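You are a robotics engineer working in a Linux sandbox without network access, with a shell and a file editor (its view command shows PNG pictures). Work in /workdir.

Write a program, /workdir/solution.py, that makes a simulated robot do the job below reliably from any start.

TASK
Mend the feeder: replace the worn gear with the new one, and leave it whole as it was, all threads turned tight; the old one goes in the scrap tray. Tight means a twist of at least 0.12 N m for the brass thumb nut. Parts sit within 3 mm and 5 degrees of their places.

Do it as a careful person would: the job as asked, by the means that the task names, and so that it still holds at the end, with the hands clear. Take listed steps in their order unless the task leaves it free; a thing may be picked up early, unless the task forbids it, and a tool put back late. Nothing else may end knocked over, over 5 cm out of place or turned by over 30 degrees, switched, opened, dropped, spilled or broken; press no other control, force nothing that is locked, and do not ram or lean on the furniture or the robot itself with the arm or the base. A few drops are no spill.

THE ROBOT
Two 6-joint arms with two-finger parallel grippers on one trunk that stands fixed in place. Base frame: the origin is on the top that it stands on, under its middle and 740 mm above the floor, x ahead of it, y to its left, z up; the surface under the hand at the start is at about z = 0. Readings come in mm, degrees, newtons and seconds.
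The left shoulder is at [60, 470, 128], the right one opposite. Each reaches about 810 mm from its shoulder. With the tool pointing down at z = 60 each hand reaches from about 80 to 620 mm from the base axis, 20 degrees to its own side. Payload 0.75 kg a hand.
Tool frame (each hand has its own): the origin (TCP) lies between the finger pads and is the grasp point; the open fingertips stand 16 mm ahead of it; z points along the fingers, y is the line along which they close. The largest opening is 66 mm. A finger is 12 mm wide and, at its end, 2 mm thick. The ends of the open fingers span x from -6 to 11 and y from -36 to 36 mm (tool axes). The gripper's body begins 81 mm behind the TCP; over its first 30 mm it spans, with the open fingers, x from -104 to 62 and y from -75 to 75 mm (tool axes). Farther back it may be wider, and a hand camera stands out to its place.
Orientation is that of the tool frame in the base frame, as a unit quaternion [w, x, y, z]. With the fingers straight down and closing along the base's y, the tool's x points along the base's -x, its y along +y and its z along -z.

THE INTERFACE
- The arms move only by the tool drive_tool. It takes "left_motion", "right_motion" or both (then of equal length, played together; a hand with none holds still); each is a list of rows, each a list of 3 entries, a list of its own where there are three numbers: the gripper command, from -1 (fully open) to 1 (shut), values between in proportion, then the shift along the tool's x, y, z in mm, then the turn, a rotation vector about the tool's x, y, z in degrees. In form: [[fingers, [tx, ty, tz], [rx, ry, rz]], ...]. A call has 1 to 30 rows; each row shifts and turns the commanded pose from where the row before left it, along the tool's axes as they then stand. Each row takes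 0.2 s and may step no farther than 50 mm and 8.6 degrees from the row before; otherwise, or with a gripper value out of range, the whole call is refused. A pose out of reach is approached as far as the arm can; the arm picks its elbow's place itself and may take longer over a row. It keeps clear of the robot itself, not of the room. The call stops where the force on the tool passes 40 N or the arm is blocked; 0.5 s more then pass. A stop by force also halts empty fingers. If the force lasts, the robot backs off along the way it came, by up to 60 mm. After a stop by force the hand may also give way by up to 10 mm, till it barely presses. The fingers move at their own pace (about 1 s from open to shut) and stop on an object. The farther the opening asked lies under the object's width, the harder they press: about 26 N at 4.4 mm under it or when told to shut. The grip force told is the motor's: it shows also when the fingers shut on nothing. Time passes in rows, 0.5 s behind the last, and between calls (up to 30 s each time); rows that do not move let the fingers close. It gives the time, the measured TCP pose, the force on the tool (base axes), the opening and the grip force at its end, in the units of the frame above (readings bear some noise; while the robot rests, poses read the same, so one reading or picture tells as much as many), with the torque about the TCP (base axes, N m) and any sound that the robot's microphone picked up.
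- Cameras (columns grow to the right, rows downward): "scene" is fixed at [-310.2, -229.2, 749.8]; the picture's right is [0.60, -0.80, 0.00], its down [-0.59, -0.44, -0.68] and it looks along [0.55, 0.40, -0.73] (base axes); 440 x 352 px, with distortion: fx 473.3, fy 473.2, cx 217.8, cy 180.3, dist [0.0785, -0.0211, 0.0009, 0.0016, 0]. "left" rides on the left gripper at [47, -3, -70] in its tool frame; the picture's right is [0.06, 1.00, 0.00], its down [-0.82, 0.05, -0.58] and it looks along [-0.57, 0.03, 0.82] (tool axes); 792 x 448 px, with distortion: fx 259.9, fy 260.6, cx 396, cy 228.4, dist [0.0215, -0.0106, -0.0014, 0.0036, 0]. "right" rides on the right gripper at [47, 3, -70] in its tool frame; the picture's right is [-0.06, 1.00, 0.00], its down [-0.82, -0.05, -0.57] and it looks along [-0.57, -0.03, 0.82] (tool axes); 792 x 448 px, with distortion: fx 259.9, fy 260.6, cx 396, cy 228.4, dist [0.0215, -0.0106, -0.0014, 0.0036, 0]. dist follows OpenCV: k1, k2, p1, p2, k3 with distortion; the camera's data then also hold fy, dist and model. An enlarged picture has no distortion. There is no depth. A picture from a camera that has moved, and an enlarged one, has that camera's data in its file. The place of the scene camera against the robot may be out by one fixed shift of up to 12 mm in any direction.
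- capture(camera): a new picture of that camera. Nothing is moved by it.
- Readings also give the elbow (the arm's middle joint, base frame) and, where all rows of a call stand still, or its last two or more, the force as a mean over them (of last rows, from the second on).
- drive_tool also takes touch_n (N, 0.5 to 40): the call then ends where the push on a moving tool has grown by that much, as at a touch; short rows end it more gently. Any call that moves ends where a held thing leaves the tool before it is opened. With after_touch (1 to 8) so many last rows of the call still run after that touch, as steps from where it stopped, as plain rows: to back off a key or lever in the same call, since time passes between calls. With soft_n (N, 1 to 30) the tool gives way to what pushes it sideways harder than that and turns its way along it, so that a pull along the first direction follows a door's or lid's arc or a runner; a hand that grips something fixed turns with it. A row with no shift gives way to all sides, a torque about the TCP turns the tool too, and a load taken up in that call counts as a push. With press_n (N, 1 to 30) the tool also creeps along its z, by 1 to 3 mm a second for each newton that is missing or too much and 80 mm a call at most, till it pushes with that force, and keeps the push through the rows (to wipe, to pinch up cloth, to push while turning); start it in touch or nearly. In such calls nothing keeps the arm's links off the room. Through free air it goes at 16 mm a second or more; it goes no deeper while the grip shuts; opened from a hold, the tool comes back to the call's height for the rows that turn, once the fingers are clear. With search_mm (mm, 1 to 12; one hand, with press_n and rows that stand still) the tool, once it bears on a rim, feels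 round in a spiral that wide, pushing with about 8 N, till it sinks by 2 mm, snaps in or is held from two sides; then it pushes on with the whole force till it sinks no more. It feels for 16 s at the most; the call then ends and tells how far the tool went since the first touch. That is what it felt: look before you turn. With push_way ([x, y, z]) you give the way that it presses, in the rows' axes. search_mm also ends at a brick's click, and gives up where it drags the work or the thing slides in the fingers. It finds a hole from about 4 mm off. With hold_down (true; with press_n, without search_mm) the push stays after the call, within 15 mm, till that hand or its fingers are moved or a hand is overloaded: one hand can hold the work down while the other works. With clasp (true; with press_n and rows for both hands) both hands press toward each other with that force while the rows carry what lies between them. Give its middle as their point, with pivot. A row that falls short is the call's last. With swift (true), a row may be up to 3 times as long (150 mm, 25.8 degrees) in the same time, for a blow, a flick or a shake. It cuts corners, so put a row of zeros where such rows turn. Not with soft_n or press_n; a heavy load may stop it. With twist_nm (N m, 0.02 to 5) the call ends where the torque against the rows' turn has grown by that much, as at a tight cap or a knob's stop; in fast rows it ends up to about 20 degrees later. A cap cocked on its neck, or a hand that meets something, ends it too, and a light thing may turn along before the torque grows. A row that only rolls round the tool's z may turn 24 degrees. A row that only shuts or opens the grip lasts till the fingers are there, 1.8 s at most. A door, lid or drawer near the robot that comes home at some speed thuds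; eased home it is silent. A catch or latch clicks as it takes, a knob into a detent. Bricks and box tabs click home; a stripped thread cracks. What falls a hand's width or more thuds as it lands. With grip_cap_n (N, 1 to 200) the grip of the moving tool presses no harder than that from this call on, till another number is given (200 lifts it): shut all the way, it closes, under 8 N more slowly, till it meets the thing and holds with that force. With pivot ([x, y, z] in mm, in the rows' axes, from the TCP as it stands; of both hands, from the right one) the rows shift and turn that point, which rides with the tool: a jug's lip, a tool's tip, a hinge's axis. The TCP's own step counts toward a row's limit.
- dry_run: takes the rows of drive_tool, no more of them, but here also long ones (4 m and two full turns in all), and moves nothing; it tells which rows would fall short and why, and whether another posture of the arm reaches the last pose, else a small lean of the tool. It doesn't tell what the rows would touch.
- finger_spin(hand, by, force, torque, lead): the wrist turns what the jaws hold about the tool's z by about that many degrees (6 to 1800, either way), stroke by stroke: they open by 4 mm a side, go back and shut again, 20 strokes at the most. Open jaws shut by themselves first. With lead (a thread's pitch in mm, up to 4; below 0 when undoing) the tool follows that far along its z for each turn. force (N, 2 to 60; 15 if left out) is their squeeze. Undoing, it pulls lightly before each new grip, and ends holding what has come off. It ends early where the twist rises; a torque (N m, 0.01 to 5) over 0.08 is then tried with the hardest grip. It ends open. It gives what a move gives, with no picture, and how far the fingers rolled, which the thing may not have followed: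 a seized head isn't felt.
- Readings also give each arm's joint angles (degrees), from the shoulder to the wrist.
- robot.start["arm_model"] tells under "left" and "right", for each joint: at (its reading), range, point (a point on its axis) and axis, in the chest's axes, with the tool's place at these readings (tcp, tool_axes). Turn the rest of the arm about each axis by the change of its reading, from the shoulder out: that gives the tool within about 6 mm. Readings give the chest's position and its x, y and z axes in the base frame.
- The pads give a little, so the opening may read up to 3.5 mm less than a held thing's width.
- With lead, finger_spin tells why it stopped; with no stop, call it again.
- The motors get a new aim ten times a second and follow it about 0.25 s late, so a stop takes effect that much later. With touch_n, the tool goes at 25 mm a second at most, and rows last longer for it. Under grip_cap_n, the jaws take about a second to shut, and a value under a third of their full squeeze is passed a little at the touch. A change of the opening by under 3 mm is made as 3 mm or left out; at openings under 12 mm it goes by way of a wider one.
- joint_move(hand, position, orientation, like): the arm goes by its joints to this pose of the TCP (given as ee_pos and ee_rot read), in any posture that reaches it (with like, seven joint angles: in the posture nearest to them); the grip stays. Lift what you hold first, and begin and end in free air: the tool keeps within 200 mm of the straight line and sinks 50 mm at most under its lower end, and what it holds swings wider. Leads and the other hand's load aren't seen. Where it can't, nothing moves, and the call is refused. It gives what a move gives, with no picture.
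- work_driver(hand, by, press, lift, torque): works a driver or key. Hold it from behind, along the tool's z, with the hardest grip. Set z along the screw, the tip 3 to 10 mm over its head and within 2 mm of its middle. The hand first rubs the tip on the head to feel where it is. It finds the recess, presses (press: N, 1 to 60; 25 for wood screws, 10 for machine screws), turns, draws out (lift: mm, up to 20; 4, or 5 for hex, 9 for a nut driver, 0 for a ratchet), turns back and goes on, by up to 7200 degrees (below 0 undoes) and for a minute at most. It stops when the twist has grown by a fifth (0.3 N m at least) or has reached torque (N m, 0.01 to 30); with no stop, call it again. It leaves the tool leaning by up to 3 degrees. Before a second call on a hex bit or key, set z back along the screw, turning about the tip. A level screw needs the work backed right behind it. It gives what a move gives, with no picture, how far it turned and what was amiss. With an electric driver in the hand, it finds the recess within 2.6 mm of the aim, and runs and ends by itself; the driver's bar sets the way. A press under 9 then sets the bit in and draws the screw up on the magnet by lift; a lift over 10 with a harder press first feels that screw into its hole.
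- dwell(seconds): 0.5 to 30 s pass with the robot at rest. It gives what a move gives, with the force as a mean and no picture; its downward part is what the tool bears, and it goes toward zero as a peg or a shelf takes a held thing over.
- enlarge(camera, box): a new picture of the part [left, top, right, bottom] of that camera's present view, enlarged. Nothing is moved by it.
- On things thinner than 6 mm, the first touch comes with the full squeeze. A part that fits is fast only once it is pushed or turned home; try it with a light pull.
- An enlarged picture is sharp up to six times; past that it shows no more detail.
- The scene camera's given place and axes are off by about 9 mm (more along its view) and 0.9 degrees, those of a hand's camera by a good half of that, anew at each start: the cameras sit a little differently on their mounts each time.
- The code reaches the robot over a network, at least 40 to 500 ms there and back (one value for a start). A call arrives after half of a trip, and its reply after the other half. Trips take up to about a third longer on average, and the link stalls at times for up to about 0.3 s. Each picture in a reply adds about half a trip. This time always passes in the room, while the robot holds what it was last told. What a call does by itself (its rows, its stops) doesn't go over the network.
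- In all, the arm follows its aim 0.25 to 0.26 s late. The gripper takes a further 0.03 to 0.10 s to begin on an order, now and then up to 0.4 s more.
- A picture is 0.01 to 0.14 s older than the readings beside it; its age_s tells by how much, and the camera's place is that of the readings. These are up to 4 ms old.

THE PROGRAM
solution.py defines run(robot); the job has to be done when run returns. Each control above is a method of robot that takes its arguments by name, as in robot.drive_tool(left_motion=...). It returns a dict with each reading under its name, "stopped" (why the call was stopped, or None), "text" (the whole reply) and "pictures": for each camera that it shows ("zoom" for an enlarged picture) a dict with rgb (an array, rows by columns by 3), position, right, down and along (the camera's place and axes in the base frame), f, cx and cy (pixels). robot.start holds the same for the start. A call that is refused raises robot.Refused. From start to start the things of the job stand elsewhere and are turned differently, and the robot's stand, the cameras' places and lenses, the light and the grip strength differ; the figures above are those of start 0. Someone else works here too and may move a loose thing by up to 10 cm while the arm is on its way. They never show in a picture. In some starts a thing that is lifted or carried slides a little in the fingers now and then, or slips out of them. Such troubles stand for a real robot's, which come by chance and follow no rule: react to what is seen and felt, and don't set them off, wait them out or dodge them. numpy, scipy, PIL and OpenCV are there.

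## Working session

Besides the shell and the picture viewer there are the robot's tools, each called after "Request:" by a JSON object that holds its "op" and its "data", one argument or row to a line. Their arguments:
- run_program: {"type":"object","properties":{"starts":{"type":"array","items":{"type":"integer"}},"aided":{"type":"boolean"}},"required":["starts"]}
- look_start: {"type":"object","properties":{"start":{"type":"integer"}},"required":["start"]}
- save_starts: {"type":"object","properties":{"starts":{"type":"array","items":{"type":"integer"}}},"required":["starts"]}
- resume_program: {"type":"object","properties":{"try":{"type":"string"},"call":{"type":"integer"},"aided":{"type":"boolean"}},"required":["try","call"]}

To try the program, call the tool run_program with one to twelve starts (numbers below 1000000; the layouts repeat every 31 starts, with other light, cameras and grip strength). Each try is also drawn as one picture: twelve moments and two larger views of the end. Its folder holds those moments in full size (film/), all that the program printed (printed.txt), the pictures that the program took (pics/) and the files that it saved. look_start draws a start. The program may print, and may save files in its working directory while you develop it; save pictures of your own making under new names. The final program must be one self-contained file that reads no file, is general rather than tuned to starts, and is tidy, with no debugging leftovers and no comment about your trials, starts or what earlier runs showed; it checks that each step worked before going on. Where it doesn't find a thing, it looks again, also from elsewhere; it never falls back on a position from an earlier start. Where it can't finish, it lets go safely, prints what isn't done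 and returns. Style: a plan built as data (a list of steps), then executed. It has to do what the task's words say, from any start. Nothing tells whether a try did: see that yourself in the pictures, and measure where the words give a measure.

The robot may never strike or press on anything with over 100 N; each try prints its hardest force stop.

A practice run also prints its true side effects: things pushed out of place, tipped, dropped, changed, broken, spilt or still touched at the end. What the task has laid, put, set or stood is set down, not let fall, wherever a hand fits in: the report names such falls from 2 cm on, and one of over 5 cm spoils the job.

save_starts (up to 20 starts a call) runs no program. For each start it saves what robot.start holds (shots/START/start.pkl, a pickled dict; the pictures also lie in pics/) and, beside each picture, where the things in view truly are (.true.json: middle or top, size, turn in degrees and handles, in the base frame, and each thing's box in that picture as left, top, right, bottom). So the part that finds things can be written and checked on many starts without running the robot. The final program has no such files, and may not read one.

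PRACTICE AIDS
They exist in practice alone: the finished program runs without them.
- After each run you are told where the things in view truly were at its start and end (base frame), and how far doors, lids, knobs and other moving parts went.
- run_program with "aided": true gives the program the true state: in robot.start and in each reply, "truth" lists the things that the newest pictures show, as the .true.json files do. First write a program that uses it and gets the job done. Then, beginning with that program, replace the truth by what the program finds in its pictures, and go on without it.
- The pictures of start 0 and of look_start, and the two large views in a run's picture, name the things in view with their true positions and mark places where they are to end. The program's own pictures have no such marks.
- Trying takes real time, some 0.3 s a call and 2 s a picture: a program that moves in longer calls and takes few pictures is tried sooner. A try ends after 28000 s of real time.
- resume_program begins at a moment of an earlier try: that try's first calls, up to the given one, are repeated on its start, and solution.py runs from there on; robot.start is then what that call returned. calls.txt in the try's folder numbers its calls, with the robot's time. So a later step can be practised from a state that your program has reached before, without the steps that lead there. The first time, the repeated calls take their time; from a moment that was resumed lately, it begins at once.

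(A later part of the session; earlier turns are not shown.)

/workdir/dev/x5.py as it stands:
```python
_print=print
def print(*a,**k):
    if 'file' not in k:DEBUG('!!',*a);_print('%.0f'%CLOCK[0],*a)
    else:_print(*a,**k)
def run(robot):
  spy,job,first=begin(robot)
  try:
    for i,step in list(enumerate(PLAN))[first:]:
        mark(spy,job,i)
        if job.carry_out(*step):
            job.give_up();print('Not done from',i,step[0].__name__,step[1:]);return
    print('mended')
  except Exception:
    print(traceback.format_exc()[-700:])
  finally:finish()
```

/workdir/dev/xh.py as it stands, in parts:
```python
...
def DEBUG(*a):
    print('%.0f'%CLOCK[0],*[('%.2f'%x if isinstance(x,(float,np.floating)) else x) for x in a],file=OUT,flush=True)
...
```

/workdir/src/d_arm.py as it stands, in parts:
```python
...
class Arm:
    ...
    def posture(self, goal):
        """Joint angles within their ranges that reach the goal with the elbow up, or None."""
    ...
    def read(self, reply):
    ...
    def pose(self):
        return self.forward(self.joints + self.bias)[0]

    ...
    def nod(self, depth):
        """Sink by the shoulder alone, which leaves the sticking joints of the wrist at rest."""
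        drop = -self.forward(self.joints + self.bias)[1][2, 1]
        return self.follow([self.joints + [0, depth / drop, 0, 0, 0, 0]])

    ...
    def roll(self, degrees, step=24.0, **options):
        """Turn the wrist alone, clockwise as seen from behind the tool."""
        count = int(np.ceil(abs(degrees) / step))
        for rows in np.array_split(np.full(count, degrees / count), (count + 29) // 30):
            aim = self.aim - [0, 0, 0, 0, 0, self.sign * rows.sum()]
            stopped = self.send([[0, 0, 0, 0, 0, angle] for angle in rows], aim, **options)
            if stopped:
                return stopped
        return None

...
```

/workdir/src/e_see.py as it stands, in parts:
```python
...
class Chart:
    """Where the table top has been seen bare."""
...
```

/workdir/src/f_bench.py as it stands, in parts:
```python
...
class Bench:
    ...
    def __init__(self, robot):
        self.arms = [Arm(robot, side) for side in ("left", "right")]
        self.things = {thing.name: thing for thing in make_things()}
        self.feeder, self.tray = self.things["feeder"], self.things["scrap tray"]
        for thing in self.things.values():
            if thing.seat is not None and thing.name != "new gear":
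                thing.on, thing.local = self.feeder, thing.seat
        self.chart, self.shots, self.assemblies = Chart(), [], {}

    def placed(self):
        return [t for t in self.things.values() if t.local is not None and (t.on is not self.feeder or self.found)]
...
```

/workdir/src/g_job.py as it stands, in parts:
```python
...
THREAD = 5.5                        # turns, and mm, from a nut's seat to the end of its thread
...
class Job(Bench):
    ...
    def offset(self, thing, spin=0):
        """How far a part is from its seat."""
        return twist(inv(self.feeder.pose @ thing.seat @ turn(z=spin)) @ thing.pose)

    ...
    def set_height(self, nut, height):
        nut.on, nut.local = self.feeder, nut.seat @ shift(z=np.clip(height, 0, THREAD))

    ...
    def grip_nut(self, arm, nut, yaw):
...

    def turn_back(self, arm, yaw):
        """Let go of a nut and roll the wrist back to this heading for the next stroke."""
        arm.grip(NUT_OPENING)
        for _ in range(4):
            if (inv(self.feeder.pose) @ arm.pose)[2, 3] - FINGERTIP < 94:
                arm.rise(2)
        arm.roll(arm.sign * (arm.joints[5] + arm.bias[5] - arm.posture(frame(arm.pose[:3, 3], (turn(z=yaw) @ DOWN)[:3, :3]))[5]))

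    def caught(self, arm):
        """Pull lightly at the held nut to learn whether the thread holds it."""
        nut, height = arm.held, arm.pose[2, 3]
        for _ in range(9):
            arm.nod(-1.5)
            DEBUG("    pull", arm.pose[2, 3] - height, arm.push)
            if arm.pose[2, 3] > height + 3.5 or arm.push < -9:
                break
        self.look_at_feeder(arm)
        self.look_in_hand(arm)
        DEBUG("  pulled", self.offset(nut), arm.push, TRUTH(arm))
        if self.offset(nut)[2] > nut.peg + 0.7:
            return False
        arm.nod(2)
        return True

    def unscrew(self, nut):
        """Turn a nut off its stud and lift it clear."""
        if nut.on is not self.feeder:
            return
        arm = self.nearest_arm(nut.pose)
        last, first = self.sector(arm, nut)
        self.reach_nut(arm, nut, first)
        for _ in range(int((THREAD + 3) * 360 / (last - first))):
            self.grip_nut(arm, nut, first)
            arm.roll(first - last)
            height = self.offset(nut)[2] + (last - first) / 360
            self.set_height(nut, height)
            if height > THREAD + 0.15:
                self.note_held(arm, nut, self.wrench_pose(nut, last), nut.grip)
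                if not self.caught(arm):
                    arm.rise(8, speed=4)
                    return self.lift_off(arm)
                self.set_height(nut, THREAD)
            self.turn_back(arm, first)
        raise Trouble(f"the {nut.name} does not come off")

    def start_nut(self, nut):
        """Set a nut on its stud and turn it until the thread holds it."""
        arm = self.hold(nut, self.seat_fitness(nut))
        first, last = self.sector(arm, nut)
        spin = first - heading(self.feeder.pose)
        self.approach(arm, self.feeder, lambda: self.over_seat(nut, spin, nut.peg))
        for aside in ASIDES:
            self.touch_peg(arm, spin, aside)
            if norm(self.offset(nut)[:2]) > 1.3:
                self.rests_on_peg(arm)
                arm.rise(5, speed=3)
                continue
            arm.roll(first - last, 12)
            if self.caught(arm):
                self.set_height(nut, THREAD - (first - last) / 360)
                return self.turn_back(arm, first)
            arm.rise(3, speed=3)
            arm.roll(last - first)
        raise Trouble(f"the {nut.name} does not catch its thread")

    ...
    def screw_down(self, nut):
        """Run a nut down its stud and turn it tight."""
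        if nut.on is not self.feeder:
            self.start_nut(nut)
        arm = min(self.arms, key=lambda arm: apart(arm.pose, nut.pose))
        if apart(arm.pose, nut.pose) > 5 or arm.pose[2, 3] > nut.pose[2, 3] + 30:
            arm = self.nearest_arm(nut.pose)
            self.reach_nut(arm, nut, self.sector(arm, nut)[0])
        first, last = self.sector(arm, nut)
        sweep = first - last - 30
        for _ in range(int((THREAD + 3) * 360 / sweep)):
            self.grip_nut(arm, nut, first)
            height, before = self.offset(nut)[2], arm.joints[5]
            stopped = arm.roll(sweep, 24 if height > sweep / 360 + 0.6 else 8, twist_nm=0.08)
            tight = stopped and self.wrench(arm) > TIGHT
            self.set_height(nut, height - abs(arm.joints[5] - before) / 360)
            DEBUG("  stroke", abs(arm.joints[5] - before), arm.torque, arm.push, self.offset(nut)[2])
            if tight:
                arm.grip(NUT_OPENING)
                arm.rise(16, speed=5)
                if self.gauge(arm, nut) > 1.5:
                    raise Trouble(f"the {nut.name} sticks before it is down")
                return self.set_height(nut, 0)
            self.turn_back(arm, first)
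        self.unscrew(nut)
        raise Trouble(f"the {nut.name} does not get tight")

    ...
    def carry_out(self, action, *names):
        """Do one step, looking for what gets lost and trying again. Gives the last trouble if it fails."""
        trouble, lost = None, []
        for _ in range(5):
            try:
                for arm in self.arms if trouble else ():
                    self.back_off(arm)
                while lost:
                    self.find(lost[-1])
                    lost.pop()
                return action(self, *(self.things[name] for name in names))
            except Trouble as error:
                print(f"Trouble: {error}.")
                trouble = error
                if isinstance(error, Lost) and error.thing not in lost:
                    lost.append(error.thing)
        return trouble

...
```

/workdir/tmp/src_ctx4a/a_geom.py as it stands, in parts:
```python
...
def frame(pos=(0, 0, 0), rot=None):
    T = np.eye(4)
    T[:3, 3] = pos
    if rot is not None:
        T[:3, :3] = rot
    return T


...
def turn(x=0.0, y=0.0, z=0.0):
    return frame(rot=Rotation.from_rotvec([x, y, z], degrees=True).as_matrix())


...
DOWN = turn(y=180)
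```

```bash
cd /workdir; ls runs shots tmp; cat dev/lib.py dev/show.py dev/sheet.py dev/mont.py
```

```text
runs:
002_start1
004_start0
005_start14
005_start2
005_start22
005_start23
005_start4
005_start8
006_start4
007_start4
008_start2
009_start2
010_start2
011_start2
012_start2
012_start4
013_start2
014_start2
015_start2
016_start2
017_start0
017_start1
017_start11
017_start13
017_start17
017_start23
017_start24
017_start26
017_start27
017_start29
017_start7
017_start9
018_start1
018_start7
019_start7
020_start1
020_start7
021_start7
022_start7
023_start7
024_start7
025_start7
026_start1
026_start7
027_start7

shots:
0
1
10
11
12
13
14
15
16
17
18
19
2
20
21
22
23
24
25
26
27
28
29
3
30
31
32
33
34
35
4
5
6
7
8
9

tmp:
an6.pkl
ba5.pkl
d0.png
d1.png
d10.png
d11.png
d12.png
d13.png
d14.png
d15.png
d16.png
d17.png
d18.png
d19.png
d2.png
d20.png
d21.png
d22.png
d23.png
d24.png
d25.png
d26.png
d27.png
d3.png
d4.png
d5.png
d6.png
d7.png
d8.png
d9.png
m.png
m1.png
sheet0.png
sheet1.png
src_ctx4a
import glob,pickle,sys,json,time
sys.path.insert(0,'/workdir/dev')
for f in sorted(glob.glob('/workdir/src/[a-z]_*.py')): exec(compile(open(f).read(),f,'exec'))
from mont import mont
np.set_printoptions(precision=2,suppress=True,linewidth=200)
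def draw(v,things,scale=2,gamma=0.7,hide=(),crop=True):
    im=(255*(v.rgb/255.)**gamma).astype(np.uint8)[:,:,::-1]
    im=cv2.resize(im,None,fx=scale,fy=scale,interpolation=cv2.INTER_CUBIC);allp=[]
    for i,(s,T) in enumerate(things):
        p,n,st,w,k=v.outline(s,T,[t for j,t in enumerate(things) if j!=i]+list(hide))
        if len(p)==0:continue
        px=v.project(apply(T,p));o,c=v.find_edges(px,n,st,2.5);allp.append(px)
        for q,oo,cc in zip(px,o,c):
            col=(0,255,0) if cc>.3 and abs(oo)<1.5 else (255,0,255)
            cv2.circle(im,tuple(np.round(((q+.5)*scale-.5)*4).astype(int)),4,col,-1,cv2.LINE_AA,2)
    if crop and allp:
        a=np.vstack(allp);lo=np.maximum(0,(a.min(0)-25)*scale).astype(int);hi=((a.max(0)+25)*scale).astype(int)
        im=im[lo[1]:hi[1],lo[0]:hi[0]]
    return im
def ortho(v,T,z,ext=(-60,60,-50,50),s=8):
    xs=np.arange(ext[0],ext[1],1/s);ys=np.arange(ext[3],ext[2],-1/s)
    X,Y=np.meshgrid(xs,ys);px=v.project(apply(T,np.stack([X,Y,X*0+z],-1))).astype(np.float32)
    im=cv2.remap(v.rgb,px[...,0],px[...,1],cv2.INTER_CUBIC)
    im=(255*(im/255.)**0.7).astype(np.uint8)[:,:,::-1].copy()
    for x in range(int(np.ceil(ext[0]/5))*5,ext[1],5):
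        for y in range(int(np.ceil(ext[2]/5))*5,ext[3],5):
            cv2.circle(im,(int((x-ext[0])*s),int((ext[3]-y)*s)),1 if (x%10 or y%10) else 2,(255,0,255),-1)
        if x%10==0:cv2.putText(im,str(x),(int((x-ext[0])*s)-8,12),0,.4,(0,255,255),1)
    for y in range(int(np.ceil(ext[2]/10))*10,ext[3],10):cv2.putText(im,str(y),(0,int((ext[3]-y)*s)+4),0,.4,(0,255,255),1)
    return im
class V(View):
    def __init__(s,e):
        s.rgb=cv2.imdecode(e['rgb'],1);s.coarse={};s.f=e['f'];s.centre=e['c'];s.size=np.array(s.rgb.shape[1::-1]);s.smooth=cv2.GaussianBlur(s.rgb.astype(np.float32),(0,0),0.9)
def load(run):return pickle.load(open(glob.glob(f'/workdir/runs/{run}*/log.pkl')[0],'rb'))
def sheet(ims,cols,h,out='/workdir/tmp/m.png'):
    fs=[]
    for i,im in enumerate(ims):cv2.imwrite(f'/workdir/tmp/d{i}.png',im);fs.append(f'/workdir/tmp/d{i}.png')
    mont(fs,out,cols,h)
from lib import *
# usage: show.py run idx... [-h height] [-c cols] [-p] (plain) [-f] (full)
args=sys.argv[2:];h=380;cols=3;plain='-p' in args;full='-f' in args;args=[a for a in args if a not in('-p','-f')]
if '-h' in args:i=args.index('-h');h=int(args[i+1]);del args[i:i+2]
if '-c' in args:i=args.index('-c');cols=int(args[i+1]);del args[i:i+2]
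L=load(sys.argv[1]);TH={t.name:t for t in make_things()};ims=[]
for i in args:
    e=L[int(i)];v=V(e)
    if e['T'] is None or plain:im=(255*(v.rgb/255.)**0.75).astype(np.uint8)[:,:,::-1].copy()
    else:
        hide=[(finger_shape(round(e['w'])),inv(e['cam']))]+[(TH[n].shape,T) for n,T in e['things'].items() if n not in(e['tag'],'scrap tray')]
        im=draw(v,[(TH[e['tag']].shape,e['T'])],hide=hide,crop=not full)
    im=cv2.resize(im,(im.shape[1]*h//im.shape[0],h),interpolation=cv2.INTER_AREA);cv2.putText(im,'#%s %s t%.0f'%(i,e['tag'],e['t']),(4,16),0,.55,(0,255,255),1);ims.append(im)
mont(ims,'/workdir/tmp/m.png',cols,h)
import pickle,json,numpy as np,cv2,sys
ims=[]
for s in range(36):
    st=pickle.load(open(f'shots/{s}/start.pkl','rb'))
    im=st['pictures']['scene']['rgb'][:,:,::-1].copy()
    cv2.putText(im,str(s),(5,20),0,0.7,(0,255,255),2)
    ims.append(im)
    T=[]
    for c in('scene','left','right'):T+=json.load(open(f'shots/{s}/pics/000_{c}.true.json'))['things']
    D={t['name']:t for t in T if 'centre' in t}
    f=lambda n:('%4d %4d %4d'%(*D[n]['centre'][:2],D[n]['yaw']) if n in D else ' '*14)
    print('%2d'%s,'F',f('filament feeder'),'| G',f('new gear'),D.get('new gear',{}).get('centre',[0,0,0])[2],'| B',f('spares board'),'| T',f('scrap tray'),'| L',f('feeder leaflet'), [n for n in D if n not in('filament feeder','new gear','spares board','scrap tray','feeder leaflet','brass thumb nut','idler lever','feeder cover','worn gear')])
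a=ims[16:36]
cv2.imwrite(f'tmp/sheet0.png',np.vstack([np.hstack(a[i:i+5]) for i in range(0,20,5)]))
import sys,cv2,numpy as np
def mont(files,out,cols=3,h=440):
    ims=[]
    for f in files:
        im=cv2.imread(f) if isinstance(f,str) else f
        im=cv2.resize(im,(int(im.shape[1]*h/im.shape[0]),h),interpolation=cv2.INTER_AREA if im.shape[0]>h else cv2.INTER_CUBIC)
        if isinstance(f,str): cv2.putText(im,f.split('/')[-1][:-4],(4,16),0,0.5,(0,255,255),1)
        ims.append(im)
    rows=[np.hstack(ims[i:i+cols]) for i in range(0,len(ims),cols)]
    W=max(r.shape[1] for r in rows)
    cv2.imwrite(out,np.vstack([np.pad(r,((0,0),(0,W-r.shape[1]),(0,0))) for r in rows]))
if __name__=='__main__':
    mont(sys.argv[4:],sys.argv[1],int(sys.argv[2]),int(sys.argv[3]))
```

```bash
cd /workdir && python3 - <<'EOF'
import re
p='src/g_job.py';s=open(p).read()
s=s.replace('''    def turn_back(self, arm, yaw):
        """Let go of a nut and roll the wrist back to this heading for the next stroke."""''','''    def turn_back(self, arm, wrist):
        """Let go of a nut and roll the wrist back to this reading for the next stroke."""''')
s=s.replace('''        arm.roll(arm.sign * (arm.joints[5] + arm.bias[5] - arm.posture(frame(arm.pose[:3, 3], (turn(z=yaw) @ DOWN)[:3, :3]))[5]))
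''','''        arm.roll(arm.sign * (arm.joints[5] - wrist))
''')
s=s.replace('''        nut, height = arm.held, arm.pose[2, 3]
        for _ in range(9):
            arm.nod(-1.5)
            DEBUG("    pull", arm.pose[2, 3] - height, arm.push)
            if arm.pose[2, 3] > height + 3.5 or arm.push < -9:
                break
''','''        nut, height, pushes = arm.held, arm.pose[2, 3], [0.0]
        for _ in range(16):
            arm.nod(-1.5)
            pushes.append(arm.push)
            DEBUG("    pull", arm.pose[2, 3] - height, arm.push)
            if arm.pose[2, 3] > height + 3.5 or np.mean(pushes[-2:]) < -9:
                break
''')
s=s.replace('''            self.grip_nut(arm, nut, first)
            arm.roll(first - last)
            height = self.offset(nut)[2] + (last - first) / 360
''','''            self.grip_nut(arm, nut, first)
            wrist = arm.joints[5]
            arm.roll(first - last)
            height = self.offset(nut)[2] + (last - first) / 360
''')
s=s.replace('''                self.set_height(nut, THREAD)
            self.turn_back(arm, first)''','''                self.set_height(nut, THREAD)
            self.turn_back(arm, wrist)''')
s=s.replace('''            arm.roll(first - last, 12)
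            if self.caught(arm):
                self.set_height(nut, THREAD - (first - last) / 360)
                return self.turn_back(arm, first)''','''            wrist = arm.joints[5]
            arm.roll(first - last, 12)
            if self.caught(arm):
                self.set_height(nut, THREAD - (first - last) / 360)
                return self.turn_back(arm, wrist)''')
s=s.replace('''            height, before = self.offset(nut)[2], arm.joints[5]''','''            height, wrist = self.offset(nut)[2], arm.joints[5]''')
s=s.replace("abs(arm.joints[5] - before)","abs(arm.joints[5] - wrist)")
s=s.replace('''                return self.set_height(nut, 0)
            self.turn_back(arm, first)''','''                return self.set_height(nut, 0)
            self.turn_back(arm, wrist)''')
s=s.replace('''            except Trouble as error:
                print(f"Trouble: {error}.")
                trouble = error''','''            except self.troubles as error:
                print(f"Trouble: {error}.")
                trouble = error''')
s=s.replace('''                except Trouble as error:
                    print(f"Trouble: {error}.")''','''                except self.troubles as error:
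                    print(f"Trouble: {error}.")''')
open(p,'w').write(s)
p='src/f_bench.py';s=open(p).read()
s=s.replace('''        self.chart, self.shots, self.assemblies = Chart(), [], {}
''','''        self.chart, self.shots, self.assemblies = Chart(), [], {}
        self.troubles = Trouble, robot.Refused, np.linalg.LinAlgError
''')
open(p,'w').write(s)
p='src/d_arm.py';s=open(p).read()
s=s.replace("count = int(np.ceil(abs(degrees) / step))","count = int(abs(degrees) / (step + 1e-6)) + 1")
open(p,'w').write(s)
EOF
python3 dev/build.py dev/xh.py dev/x5.py && python3 -c "import solution" ; rm -f debug.txt
```

```text
(no output)
```

Request:
{"op": "run_program", "data": {
  "starts": [36,39]
}}

```text
start 36: the program ran to its end; ended at 1175 s after 766 calls; force stops 0; side effects: none; picture: runs/028_start36/film.png
truly, at the start (base frame, mm): filament feeder middle [158.0, 22.0, 46.0], turned -63.0 degrees; new gear middle [71.0, 311.0, 16.0], turned 65.0 degrees; idler lever middle [157.0, 4.0, 68.0], turned -63.0 degrees; feeder cover middle [158.0, 22.0, 89.0], turned -63.0 degrees; brass thumb nut middle [142.0, 53.0, 93.0], turned -63.0 degrees; brass thumb nut middle [174.0, -9.0, 93.0], turned -63.0 degrees; worn gear middle [158.0, 22.0, 65.0], turned -63.0 degrees; scrap tray top [129.0, -185.0, 4.0], turned -77.0 degrees; feeder leaflet middle [375.0, 157.0, 133.0], turned -99.0 degrees; scrap tray middle [129.0, -185.0, 11.0], turned -77.0 degrees; spares board middle [119.0, 231.0, 8.0], turned -103.0 degrees
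truly, at the end (base frame, mm): filament feeder middle [154.0, 25.0, 46.0], turned -70.0 degrees; new gear middle [154.0, 25.0, 65.0], turned -3.0 degrees; idler lever middle [151.0, 8.0, 68.0], turned -70.0 degrees; feeder cover middle [154.0, 26.0, 89.0], turned -70.0 degrees; brass thumb nut middle [142.0, 58.0, 93.0], turned 22.0 degrees; brass thumb nut middle [166.0, -7.0, 93.0], turned 34.0 degrees; worn gear middle [130.0, -188.0, 11.0], turned -17.0 degrees; scrap tray top [129.0, -185.0, 4.0], turned -77.0 degrees; spares board middle [119.0, 231.0, 8.0], turned -103.0 degrees; scrap tray middle [129.0, -185.0, 11.0], turned -77.0 degrees; feeder leaflet middle [375.0, 157.0, 133.0], turned -99.0 degrees
1174 mended

start 39: the program ran to its end; ended at 1286 s after 801 calls; force stops 0; side effects: none; picture: runs/028_start39/film.png
truly, at the start (base frame, mm): filament feeder middle [169.0, -20.0, 46.0], turned 135.0 degrees; new gear middle [74.0, -184.0, 16.0], turned -79.0 degrees; idler lever middle [165.0, -4.0, 68.0], turned 135.0 degrees; feeder cover middle [169.0, -20.0, 89.0], turned 135.0 degrees; brass thumb nut middle [194.0, -45.0, 93.0], turned 135.0 degrees; brass thumb nut middle [144.0, 4.0, 93.0], turned 135.0 degrees; scrap tray top [22.0, 164.0, 4.0], turned 115.0 degrees; scrap tray middle [22.0, 164.0, 11.0], turned 115.0 degrees; spares board middle [38.0, -225.0, 8.0], turned 66.0 degrees
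truly, at the end (base frame, mm): filament feeder middle [166.0, -17.0, 46.0], turned 121.0 degrees; new gear middle [166.0, -17.0, 65.0], turned -139.0 degrees; idler lever middle [166.0, 1.0, 68.0], turned 121.0 degrees; feeder cover middle [166.0, -17.0, 89.0], turned 121.0 degrees; brass thumb nut middle [184.0, -47.0, 93.0], turned -136.0 degrees; brass thumb nut middle [148.0, 13.0, 93.0], turned 53.0 degrees; worn gear middle [24.0, 165.0, 11.0], turned 177.0 degrees; scrap tray top [22.0, 164.0, 4.0], turned 115.0 degrees; spares board middle [38.0, -225.0, 8.0], turned 66.0 degrees; scrap tray middle [22.0, 164.0, 11.0], turned 115.0 degrees
1286 mended
```

View /workdir/runs/028_start36/film.png

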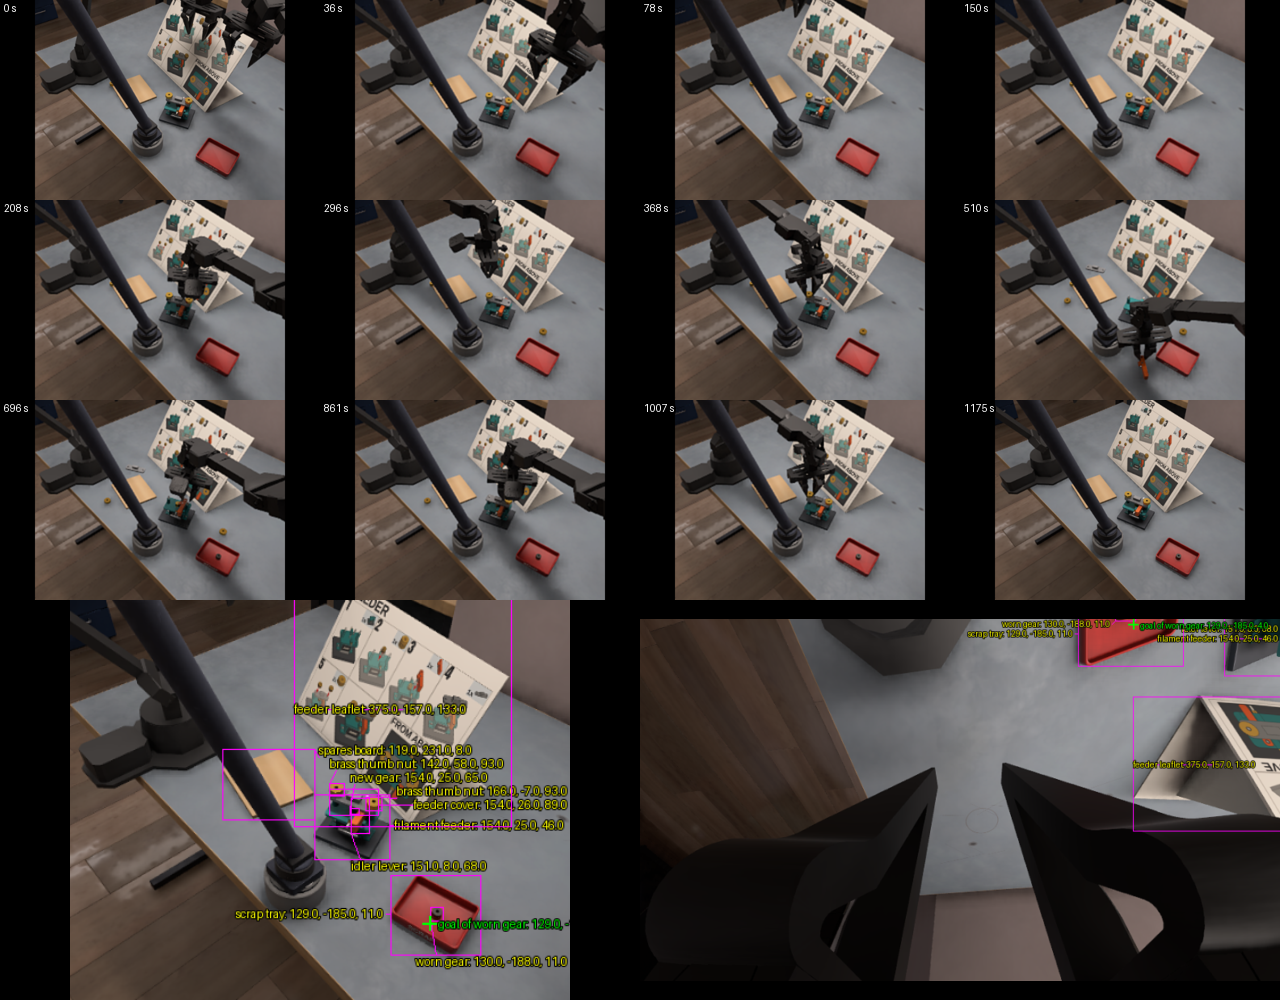

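```bash
cd /workdir; cp -r src tmp/src_ctx5a; ls runs/028_start36; grep -E "==|!!|aim|landed|felt|seated|pulled|stroke|STOPPED|TEXT" runs/028_start36/debug.txt | cut -c1-170 | head -150
```

```text
calls.txt
debug.txt
film
film.png
log.pkl
pics
printed.txt
solution.py
state.pkl
trace.txt
1 == step 0 calibrate () call 1
36 == step 1 survey () call 21
156 == step 2 unscrew ('first nut',) call 63
256   pulled [ -0.7    0.76  10.75   1.44   2.5  -74.16] 0.20 
262 == step 3 set_aside ('first nut',) call 126
284 == step 4 unscrew ('second nut',) call 140
394   pulled [  0.46  -0.34  11.33  -2.23   0.22 135.7 ] -1.20 
400 == step 5 set_aside ('second nut',) call 211
435 == step 6 set_aside ('cover',) call 231
474 == step 7 set_aside ('lever',) call 260
519 == step 8 scrap ('worn gear',) call 291
554 == step 9 fit ('new gear',) call 317
590   aim (0, 0) [ 0.31 -0.19  0.24 -0.65  0.16  0.01]
596   landed [ 0.26 -0.09  0.43 -0.45 -1.06  0.07] 14.80 
601   seated [  -0.26    0.71    1.28   -1.12    1.11 -179.92]
604 == step 10 fit ('lever',) call 354
645   aim (0, 0) [-0.32  0.3   1.15  0.5   0.01 -0.07]
648   landed [-1.4   1.79 18.8   0.02 -0.49 -0.12] 12.30 
648   felt -0.70 [-1.37  2.27 19.3   0.02 -0.49 -0.12]
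659   aim (0, 0) [ 0.59  0.84  0.92  0.01 -0.23  0.04]
661   aim (0, 0) [-0.08  0.23  0.32 -0.13 -0.08  0.04]
669   landed [-1.05  1.88 19.29  0.15 -0.25 -0.14] 6.30 
669   felt -0.71 [-1.05  1.88 19.3   0.15 -0.25 -0.14]
679   aim (0, 0) [ 0.06  0.22  2.03  0.06 -0.1   0.18]
690   landed [ 0.05  0.07 -0.03 -0.51 -0.36  0.04] 12.10 
695   seated [ 0.23  0.27 -0.06  0.3  -0.4  -0.09]
697 == step 11 fit ('cover',) call 435
738   aim (0, 0) [ 0.13  0.02 -1.18  0.57  0.36 -0.23]
743   landed [-1.78 -0.92 11.65  0.41  0.53 -0.29] 7.30 
743   felt -0.85 [-2.18 -0.99 12.4   0.41  0.53 -0.29]
754   aim (0, 0) [-0.08 -0.04 -0.6   0.27  0.17 -0.31]
763   landed [-0.75  0.21  0.28  0.21  0.32  0.26] 15.20 
768   seated [-0.5   0.18 -0.68  0.2   0.48 -0.05]
770 == step 12 start_nut ('first nut',) call 496
814   aim (0, 0) [-0.05 -0.4  -0.52  0.5  -0.08 -0.13]
818   landed [ 0.15  0.    5.57  0.38 -0.   -0.15] 7.90 
834   pulled [ 0.1  -0.09  4.78 -1.19 -0.06 -7.85] -10.30 
842 == step 13 screw_down ('first nut',) call 547
854   stroke 269.45 -0.01 0.30 3.92
869   stroke 269.80 -0.01 -0.40 3.17
881   stroke 269.27 -0.01 0.80 2.42
893   stroke 269.52 -0.06 2.40 1.67
907   stroke 269.80 -0.00 0.20 0.92
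930   stroke 269.40 -0.04 0.20 0.17
940     TEXT stopped in row 11 (right hand): the torque grew by the amount asked; the commanded pose is now the measured one
940     STOPPED stopped in row 11 (right hand): the torque grew by the amount asked; the commanded pose is now the measured one [176.58 -11.42 111.84]
954   stroke 103.64 -0.19 0.30 0.00
958 == step 14 start_nut ('second nut',) call 618
1000   aim (0, 0) [-0.2   0.57 -1.13 -0.2  -0.1   0.11]
1002   aim (0, 0) [ 0.1  -0.02 -1.42 -0.58 -0.13  0.09]
1007   landed [ 0.08  0.13  5.63  0.47  0.35 -0.13] 8.10 
1022   pulled [  -0.2    -0.05    4.85    0.12    0.71 -163.81] -11.90 
1030 == step 15 screw_down ('second nut',) call 670
1039   stroke 169.21 -0.06 0.30 4.20
1053   stroke 169.46 -0.00 0.40 3.73
1065   stroke 169.25 -0.05 -0.60 3.26
1075   stroke 169.55 -0.02 -0.10 2.78
1085   stroke 170.07 0.01 -2.10 2.31
1094   stroke 169.50 0.00 -0.90 1.84
1102   stroke 169.80 0.02 0.30 1.37
1114   stroke 169.09 -0.08 0.00 0.90
1129   stroke 169.21 -0.07 0.10 0.43
1143   stroke 169.20 -0.09 -1.00 0.00
1152     TEXT stopped in row 3 (left hand): the torque grew by the amount asked; the commanded pose is now the measured one
1152     STOPPED stopped in row 3 (left hand): the torque grew by the amount asked; the commanded pose is now the measured one [132.79  50.61 112.1 ]
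1165   stroke 42.38 -0.24 0.00 0.00
1170 == step 16 withdraw () call 764
1174 !! mended
```

```bash
cd /workdir && grep -E "tight|nut at|pull " runs/028_start36/debug.txt | cut -c1-150 | head -120; echo; grep -E "==|!!|aim|landed|felt|seated|pulled|tight|STOPPED" runs/028_start39/debug.txt | cut -c1-150 | head -120
```

```text
173   nut at [ 0.11 -0.04  0.01 -0.17 -0.11 -0.  ] reckoned 0.00 
190   nut at [ 0.16  0.06  0.43 -0.   -0.21 -0.  ] reckoned 0.83 
201   nut at [ 0.26  0.24  0.92  0.04 -0.12  0.  ] reckoned 1.67 
211   nut at [ 0.22  0.14  1.72  0.01 -0.23  0.  ] reckoned 2.50 
225   nut at [ 0.17 -0.06  3.34 -0.1  -0.13 -0.  ] reckoned 3.33 
237   nut at [ 0.25  0.02  3.91 -0.01 -0.01 -0.  ] reckoned 4.17 
248   nut at [ 0.28 -0.1   4.71  0.08 -0.09  0.  ] reckoned 5.00 
255     pull 0.58 -5.60
256     pull 4.19 0.20
302   nut at [-0.25 -0.07 -0.18  0.03  0.16 -0.  ] reckoned 0.00 
320   nut at [-0.05 -0.06  0.71 -0.02  0.17  0.  ] reckoned 0.83 
333   nut at [-0.01 -0.06  1.54  0.09  0.25 -0.  ] reckoned 1.67 
346   nut at [ 0.03  0.01  2.66  0.22  0.32 -0.  ] reckoned 2.50 
359   nut at [-0.07 -0.04  3.29  0.11  0.25 -0.  ] reckoned 3.33 
372   nut at [-0.04 -0.03  4.26  0.06  0.3  -0.  ] reckoned 4.17 
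386   nut at [-0.09  0.01  5.02  0.23  0.43 -0.  ] reckoned 5.00 
392     pull 1.64 -0.10
393     pull 1.83 -3.40
394     pull 5.26 -1.20
826     pull 0.00 -1.70
828     pull 0.00 -3.50
828     pull -0.00 2.00
829     pull 0.00 -2.70
830     pull 0.01 -5.70
831     pull 0.01 -8.60
832     pull 0.00 -4.70
833     pull 0.02 -8.30
834     pull 0.02 -10.30
842   nut at [-0.12 -0.22  4.62 -0.1  -0.08 -0.  ] reckoned 4.67 
858   nut at [-0.06 -0.19  4.02 -0.14  0.05  0.  ] reckoned 3.92 
873   nut at [-0.06 -0.24  3.17 -0.08 -0.04 -0.  ] reckoned 3.17 
886   nut at [-0.05 -0.13  2.51  0.08 -0.14  0.  ] reckoned 2.42 
898   nut at [-0.03 -0.11  1.74  0.11 -0.26  0.  ] reckoned 1.67 
912   nut at [-0.06 -0.1   1.01  0.32 -0.13  0.  ] reckoned 0.92 
934   nut at [-0.04 -0.29  0.08  0.05 -0.22  0.  ] reckoned 0.17 
941     tight -72.71 -0.12
942     tight -70.66 -0.15
943     tight -68.79 -0.20
944     tight -67.09 -0.21
945     tight -65.01 -0.23
946     tight -63.27 -0.25
947     tight -61.01 -0.27
948     tight -59.18 -0.25
949     tight -57.34 -0.25
950     tight -55.03 -0.22
951     tight -52.86 -0.20
952     tight -50.72 -0.17
952     tight -48.70 -0.17
954     tight -46.82 -0.19
956   nut at [ 0.2  -0.06  0.04 -0.03 -0.12 -0.  ] reckoned 0.00 
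1015     pull -0.11 0.20
1016     pull -0.10 -4.50
1017     pull -0.10 -3.70
1018     pull -0.10 -8.00
1018     pull -0.21 -5.30
1019     pull -0.22 -9.50
1020     pull -0.20 -5.60
1021     pull -0.18 -6.70
1022     pull -0.19 -11.90
1030   nut at [-0.18  0.05  4.58 -0.06 -0.07 -0.  ] reckoned 4.67 
1042   nut at [-0.2  -0.06  4.16 -0.39  0.12  0.  ] reckoned 4.20 
1057   nut at [-0.22  0.02  3.62 -0.22  0.06  0.  ] reckoned 3.73 
1068   nut at [-0.17  0.02  3.21 -0.18  0.07  0.  ] reckoned 3.26 
1079   nut at [-0.29  0.07  2.58 -0.42  0.13  0.  ] reckoned 2.78 
1089   nut at [-0.25  0.07  2.22 -0.21 -0.02 -0.  ] reckoned 2.31 
1097   nut at [-0.23  0.07  1.68 -0.21 -0.07 -0.  ] reckoned 1.84 
1107   nut at [-0.14  0.01  1.43 -0.33  0.04  0.  ] reckoned 1.37 
1118   nut at [-0.14 -0.03  0.95 -0.26  0.    0.  ] reckoned 0.90 
1133   nut at [-0.2   0.04  0.42 -0.18 -0.04 -0.  ] reckoned 0.43 
1147   nut at [-0.16  0.02  0.01 -0.19 -0.12 -0.  ] reckoned 0.00 
1152     tight 133.07 -0.12
1153     tight 131.51 -0.20
1154     tight 129.66 -0.16
1155     tight 127.77 -0.27
1156     tight 125.70 -0.25
1157     tight 123.97 -0.26
1158     tight 121.82 -0.23
1159     tight 119.89 -0.23
1160     tight 117.80 -0.23
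1161     tight 115.30 -0.20
1162     tight 113.46 -0.16
1163     tight 111.42 -0.22
1164     tight 109.71 -0.25
1165     tight 107.80 -0.24
1168   nut at [-0.12  0.11  0.06 -0.44 -0.    0.  ] reckoned 0.00 

1 == step 0 calibrate () call 1
38 == step 1 survey () call 21
132 == step 2 unscrew ('first nut',) call 52
273   pulled [ -0.13   0.44  10.37  -0.04   1.06 -61.55] -4.40 
280 == step 3 set_aside ('first nut',) call 139
302 == step 4 unscrew ('second nut',) call 152
420   pulled [-0.73 -2.17 12.01 -2.54  2.2  91.67] -1.10 
427 == step 5 set_aside ('second nut',) call 225
451 == step 6 set_aside ('cover',) call 238
492 == step 7 set_aside ('lever',) call 265
533 == step 8 scrap ('worn gear',) call 291
583 == step 9 fit ('new gear',) call 322
617   aim (0, 0) [ 0.37  0.41 -0.97 -0.05  0.35 -0.02]
628   landed [ 0.15  0.5  -0.16 -0.89 -0.81  0.11] 11.80 
634   seated [  -0.36    0.75    1.02   -1.26    0.93 -179.88]
637 == step 10 fit ('lever',) call 361
676   aim (0, 0) [-1.43 -0.59 -0.67  0.23 -0.11  0.02]
685   aim (0, 0) [ 0.11 -2.27 -0.02 -0.36  0.08  0.06]
693   aim (0, 0) [ 0.1  -1.27 -0.94 -0.2  -0.26 -0.17]
699   landed [ 0.97 -1.11 20.03  0.12 -0.25  0.09] 6.20 
699   felt 1.18 [ 0.86 -2.04 19.3   0.12 -0.25  0.09]
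708   aim (0, 0) [-0.38  0.3  -0.2   0.07  0.17  0.05]
716   landed [-1.76  0.29 18.9   0.26  0.62  0.04] 10.30 
716   felt 0.54 [-1.69  0.79 19.3   0.26  0.62  0.04]
728   aim (0, 0) [ 0.   -1.16 -0.84  0.15 -0.12 -0.01]
733   aim (0, 0) [ 0.25 -0.18  0.11  0.18 -0.11  0.21]
739   landed [ 1.12 -0.52 19.55  0.25  0.29 -0.04] 7.50 
739   felt 0.95 [ 1.08 -0.84 19.3   0.25  0.29 -0.04]
745   aim (0.8, 0) [ 0.27 -0.13  0.71  0.15 -0.09 -0.06]
751   landed [ 0.09  0.85 19.28  0.06  0.44  0.39] 8.70 
751   felt 0.92 [ 0.09  0.87 19.3   0.06  0.44  0.39]
763   aim (-0.8, 0) [ 0.57 -0.35 -0.99 -0.08 -0.3   0.03]
771   aim (-0.8, 0) [ 0.5  -0.7  -0.78 -0.37 -0.21  0.01]
776   aim (-0.8, 0) [ 0.41 -0.38 -1.   -0.35 -0.19 -0.04]
788   landed [ 0.13 -0.49 -0.01  0.49  0.24  0.24] 12.10 
794   seated [ 0.06 -0.   -0.41 -0.05 -0.21  0.59]
797 == step 11 fit ('cover',) call 498
832   aim (0, 0) [-1.1   0.03  0.96  0.21  0.04  0.06]
836   aim (0, 0) [-0.23 -0.13  1.27  0.23  0.03 -0.05]
843   landed [-0.18  0.58 -0.08  1.07  0.59  0.03] 13.00 
848   seated [-0.27  0.5  -0.79  0.85  0.22  0.  ]
851 == step 12 start_nut ('first nut',) call 540
901   aim (0, 0) [-0.2   0.79 -0.45 -0.46 -0.06 -0.33]
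904   aim (0, 0) [ 0.49 -0.06  0.38 -0.38 -0.32 -0.28]
911   landed [-0.19 -0.02  5.71  0.49  0.9   0.12] 11.40 
924   pulled [ 0.24 -0.04  5.17 -1.22  0.19 49.47] -9.00 
933 == step 13 screw_down ('first nut',) call 591
1075     STOPPED stopped in row 13 (left hand): the torque grew by the amount asked; the commanded pose is now the measured one [136.44  13.57 112.05]
1076     tight 57.58 -0.14
1077     tight 55.96 -0.17
1078     tight 54.02 -0.20
1079     tight 52.31 -0.25
1080     tight 50.59 -0.25
1081     tight 48.41 -0.24
1082     tight 46.23 -0.19
1083     tight 44.17 -0.19
1084     tight 42.30 -0.19
1086     tight 40.27 -0.21
1087     tight 38.52 -0.23
1088     tight 36.19 -0.21
1089     tight 34.61 -0.29
1094 == step 14 start_nut ('second nut',) call 690
1132   aim (0, 0) [ 0.08  0.2   1.41  0.08 -0.46  0.34]
1138   landed [-0.36  0.08  5.98  0.12 -0.24 -0.08] 16.50 
1158   pulled [ -0.03  -0.1    4.91  -0.15   0.07 162.12] -11.10 
1168 == step 15 screw_down ('second nut',) call 739
1269     STOPPED stopped in row 11 (right hand): the torque grew by the amount asked; the commanded pose is now the measured one [183.21 -48.9  111.53
1270     tight -71.90 -0.17
1271     tight -70.20 -0.15
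1272     tight -68.50 -0.25
1273     tight -66.53 -0.25
1274     tight -64.61 -0.31
1279 == step 16 withdraw () call 799
1286 !! mended
```

```bash
cd /workdir && cat > dev/drift.py <<'EOF'
import sys,re,glob,numpy as np
for d in sys.argv[1:]:
    f=glob.glob(f'/workdir/runs/{d}*/debug.txt')[0];print(f);row=[]
    for l in open(f):
        m=re.match(r'(\d+) +feeder (\S+) (\S+) \[(.*?)\]',l)
        if m:
            v=[float(x) for x in m[4].split()]
            if abs(v[5])>0.45 or np.hypot(v[0],v[1])>1.2:row.append('%s:%.1f°/%.1f'%(m[1],v[5],np.hypot(v[0],v[1])))
        if '== step' in l:
            if row:print('    ',' '.join(row))
            row=[];print(l.strip()[:50])
EOF
python3 dev/drift.py 028_start36 028_start39
```

```text
/workdir/runs/028_start36/debug.txt
1 == step 0 calibrate () call 1
36 == step 1 survey () call 21
156 == step 2 unscrew ('first nut',) call 63
262 == step 3 set_aside ('first nut',) call 126
284 == step 4 unscrew ('second nut',) call 140
     320:-1.1°/2.4
400 == step 5 set_aside ('second nut',) call 211
435 == step 6 set_aside ('cover',) call 231
474 == step 7 set_aside ('lever',) call 260
519 == step 8 scrap ('worn gear',) call 291
554 == step 9 fit ('new gear',) call 317
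604 == step 10 fit ('lever',) call 354
697 == step 11 fit ('cover',) call 435
770 == step 12 start_nut ('first nut',) call 496
842 == step 13 screw_down ('first nut',) call 547
     858:-0.9°/1.7 873:-0.7°/0.1 886:-0.5°/0.8 956:-0.1°/1.2
958 == step 14 start_nut ('second nut',) call 618
1030 == step 15 screw_down ('second nut',) call 67
     1057:-1.3°/1.3 1079:-0.8°/0.8 1107:-0.2°/1.4 1118:-0.4°/1.5
1170 == step 16 withdraw () call 764
/workdir/runs/028_start39/debug.txt
1 == step 0 calibrate () call 1
38 == step 1 survey () call 21
132 == step 2 unscrew ('first nut',) call 52
     151:-0.5°/0.5 213:-0.5°/0.5
280 == step 3 set_aside ('first nut',) call 139
302 == step 4 unscrew ('second nut',) call 152
     420:0.1°/1.4
427 == step 5 set_aside ('second nut',) call 225
451 == step 6 set_aside ('cover',) call 238
492 == step 7 set_aside ('lever',) call 265
533 == step 8 scrap ('worn gear',) call 291
583 == step 9 fit ('new gear',) call 322
637 == step 10 fit ('lever',) call 361
797 == step 11 fit ('cover',) call 498
851 == step 12 start_nut ('first nut',) call 540
     924:-1.1°/0.9
933 == step 13 screw_down ('first nut',) call 591
     933:-0.3°/1.4 946:-0.8°/1.1 968:-1.5°/1.8 979:-0.8°/1.0 1024:0.7°/0.2 1063:-1.5°/1.9 1092:-1.1°/0.9
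1094 == step 14 start_nut ('second nut',) call 690
     1158:-1.3°/2.0
1168 == step 15 screw_down ('second nut',) call 73
     1182:-1.3°/0.4 1196:-0.5°/1.0 1226:-0.8°/0.4 1277:-0.7°/1.1
1279 == step 16 withdraw () call 799
```

```bash
cd /workdir && sed -n 1,45p runs/028_start36/debug.txt | cut -c1-170; ls runs/028_start36/pics | wc -l; grep -c . runs/028_start36/calls.txt; grep -E "new gear" runs/028_start36/debug.txt | cut -c1-170
```

```text
1 == step 0 calibrate () call 1
12 calib 1.00 [-5.45 -2.58  8.19 -0.46  0.13 -0.17] #0
21 friction [0.12 0.67 0.46 0.2  0.29 0.23]
26 calib 1.00 [ 0.51 -4.83  1.33 -0.    0.07  0.35] #1
34 friction [0.06 0.45 0.27 0.22 0.11 0.11]
36 == step 1 survey () call 21
41   overview #2
44   overview #3
47   overview #4
53   overview #5
55   overview #6
58   overview #7
75   overview #8
78   overview #9
81   overview #10
87   overview #11
90   overview #12
93   overview #13
93   sighting feeder 0.68 [192.92  39.96  17.22] -60.27
120   feeder 30 0.99 [ 0.01 -0.01 -0.03 -0.02 -0.07  0.  ] at [181.48  29.69  -6.02] #14
124   feeder 25 0.98 [ 0.02  0.    0.02  0.06 -0.07 -0.03] at [146.93  14.78   2.01] #15
133   feeder 25 0.97 [ 0.02 -0.01 -0.18 -0.1  -0.09  0.02] at [167.73   9.78  -0.09] #16
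133   sighting scrap tray 0.95 [ 129.38 -182.04   -0.  ] 105.31
133   sighting scrap tray 0.71 [ 124.52 -192.71   -6.24] 105.08
133   sighting scrap tray 0.66 [ 131.59 -186.97  -11.76] 105.47
138   scrap tray 30 1.00 [-1.25 -4.64  0.33 -0.05 -0.01  0.04] at [ 134.18 -182.02    0.33] #17
138   sighting new gear 1.00 [ 64.   308.81   5.37] 0.19
138   sighting new gear 0.98 [318.26 108.2    2.98] -0.00
138   sighting new gear 0.73 [153.84 -61.89   3.08] 0.35
138   sighting new gear 0.69 [121.11  40.7    0.28] -0.02
138   sighting new gear 0.57 [341.53 157.64   2.32] 0.34
153   new gear 30 0.99 [ 3.58 -3.87  6.2  -0.45 -0.14 -0.41] at [ 67.59 304.95  10.2 ] #18
156 == step 2 unscrew ('first nut',) call 63
166   feeder 25 0.99 [-0.02 -0.01  0.01 -0.05 -0.08 -0.04] at [159.17  23.51   0.45] #19
170   feeder 0 0.97 [ 0.01 -0.22  0.32 -0.01  0.02  0.05] at [162.45  23.66   0.33] #20
173   feeder 0.00 0.95 [-0.33 -0.05  0.01  0.05  0.13  0.07] at [162.41  23.9    0.01] #21
173   first nut 5 0.86 [ 0.11 -0.04  0.01 -0.17 -0.11 -0.1 ] at [179.9  -7.3  86. ] #22
173   nut at [ 0.11 -0.04  0.01 -0.17 -0.11 -0.  ] reckoned 0.00 
182   grip [ 0.23 -0.5   1.03  0.29 -0.07 -0.04] 23.10
190   feeder 0.00 0.91 [-0.49 -0.2   0.58 -0.05  0.19 -0.03] at [162.05  23.53   0.58] #23
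190   first nut 5 0.90 [ 0.16  0.06 -0.4  -0.   -0.21 -0.02] at [180.3   -7.65  86.42] #24
190   nut at [ 0.16  0.06  0.43 -0.   -0.21 -0.  ] reckoned 0.83 
193   grip [-0.16  0.52  0.37  0.19 -0.21  0.31] 23.40
201   feeder 0.00 0.89 [ 0.32  0.41  0.06  0.15 -0.06 -0.3 ] at [163.27  22.79   0.07] #25
201   first nut 5 0.89 [ 0.26  0.24 -0.74  0.04 -0.12 -0.8 ] at [180.09  -7.99  86.92] #26
322
766
138   sighting new gear 1.00 [ 64.   308.81   5.37] 0.19
138   sighting new gear 0.98 [318.26 108.2    2.98] -0.00
138   sighting new gear 0.73 [153.84 -61.89   3.08] 0.35
138   sighting new gear 0.69 [121.11  40.7    0.28] -0.02
138   sighting new gear 0.57 [341.53 157.64   2.32] 0.34
153   new gear 30 0.99 [ 3.58 -3.87  6.2  -0.45 -0.14 -0.41] at [ 67.59 304.95  10.2 ] #18
554 == step 9 fit ('new gear',) call 317
565   new gear 25 0.99 [ 0.55 -0.32  0.34 -0.49 -0.05  0.79] at [ 68.14 304.64  10.54] #83
568   new gear 6 0.85 [ 0.08 -0.45 -0.85  0.69  0.25  2.06] at [ 68.23 304.18   9.69] #84
571   take new gear [-0.33 -0.22  0.85 -0.08 -0.16 -0.07] 4.00
575   in hand new gear 0.86 [-0.4   0.06  0.02 -0.23 -0.7   0.  ] #85
583   in hand new gear 0.68 [-0.12  0.01  2.06  0.09  0.41 -0.  ] #88
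596   in hand new gear 0.80 [ 0.06 -0.05 -0.25 -0.14 -0.31  0.  ] #91
601   new gear 5 0.46 [ 0.23 -0.72  0.83 -0.28  0.25  0.16] at [146.    14.31  59.28] #93
```

```bash
cd /workdir/dev && python3 show.py 028_start36 2 3 4 5 6 7 8 9 10 11 12 13 -c 3 -h 290
```

```text
(no output)
```

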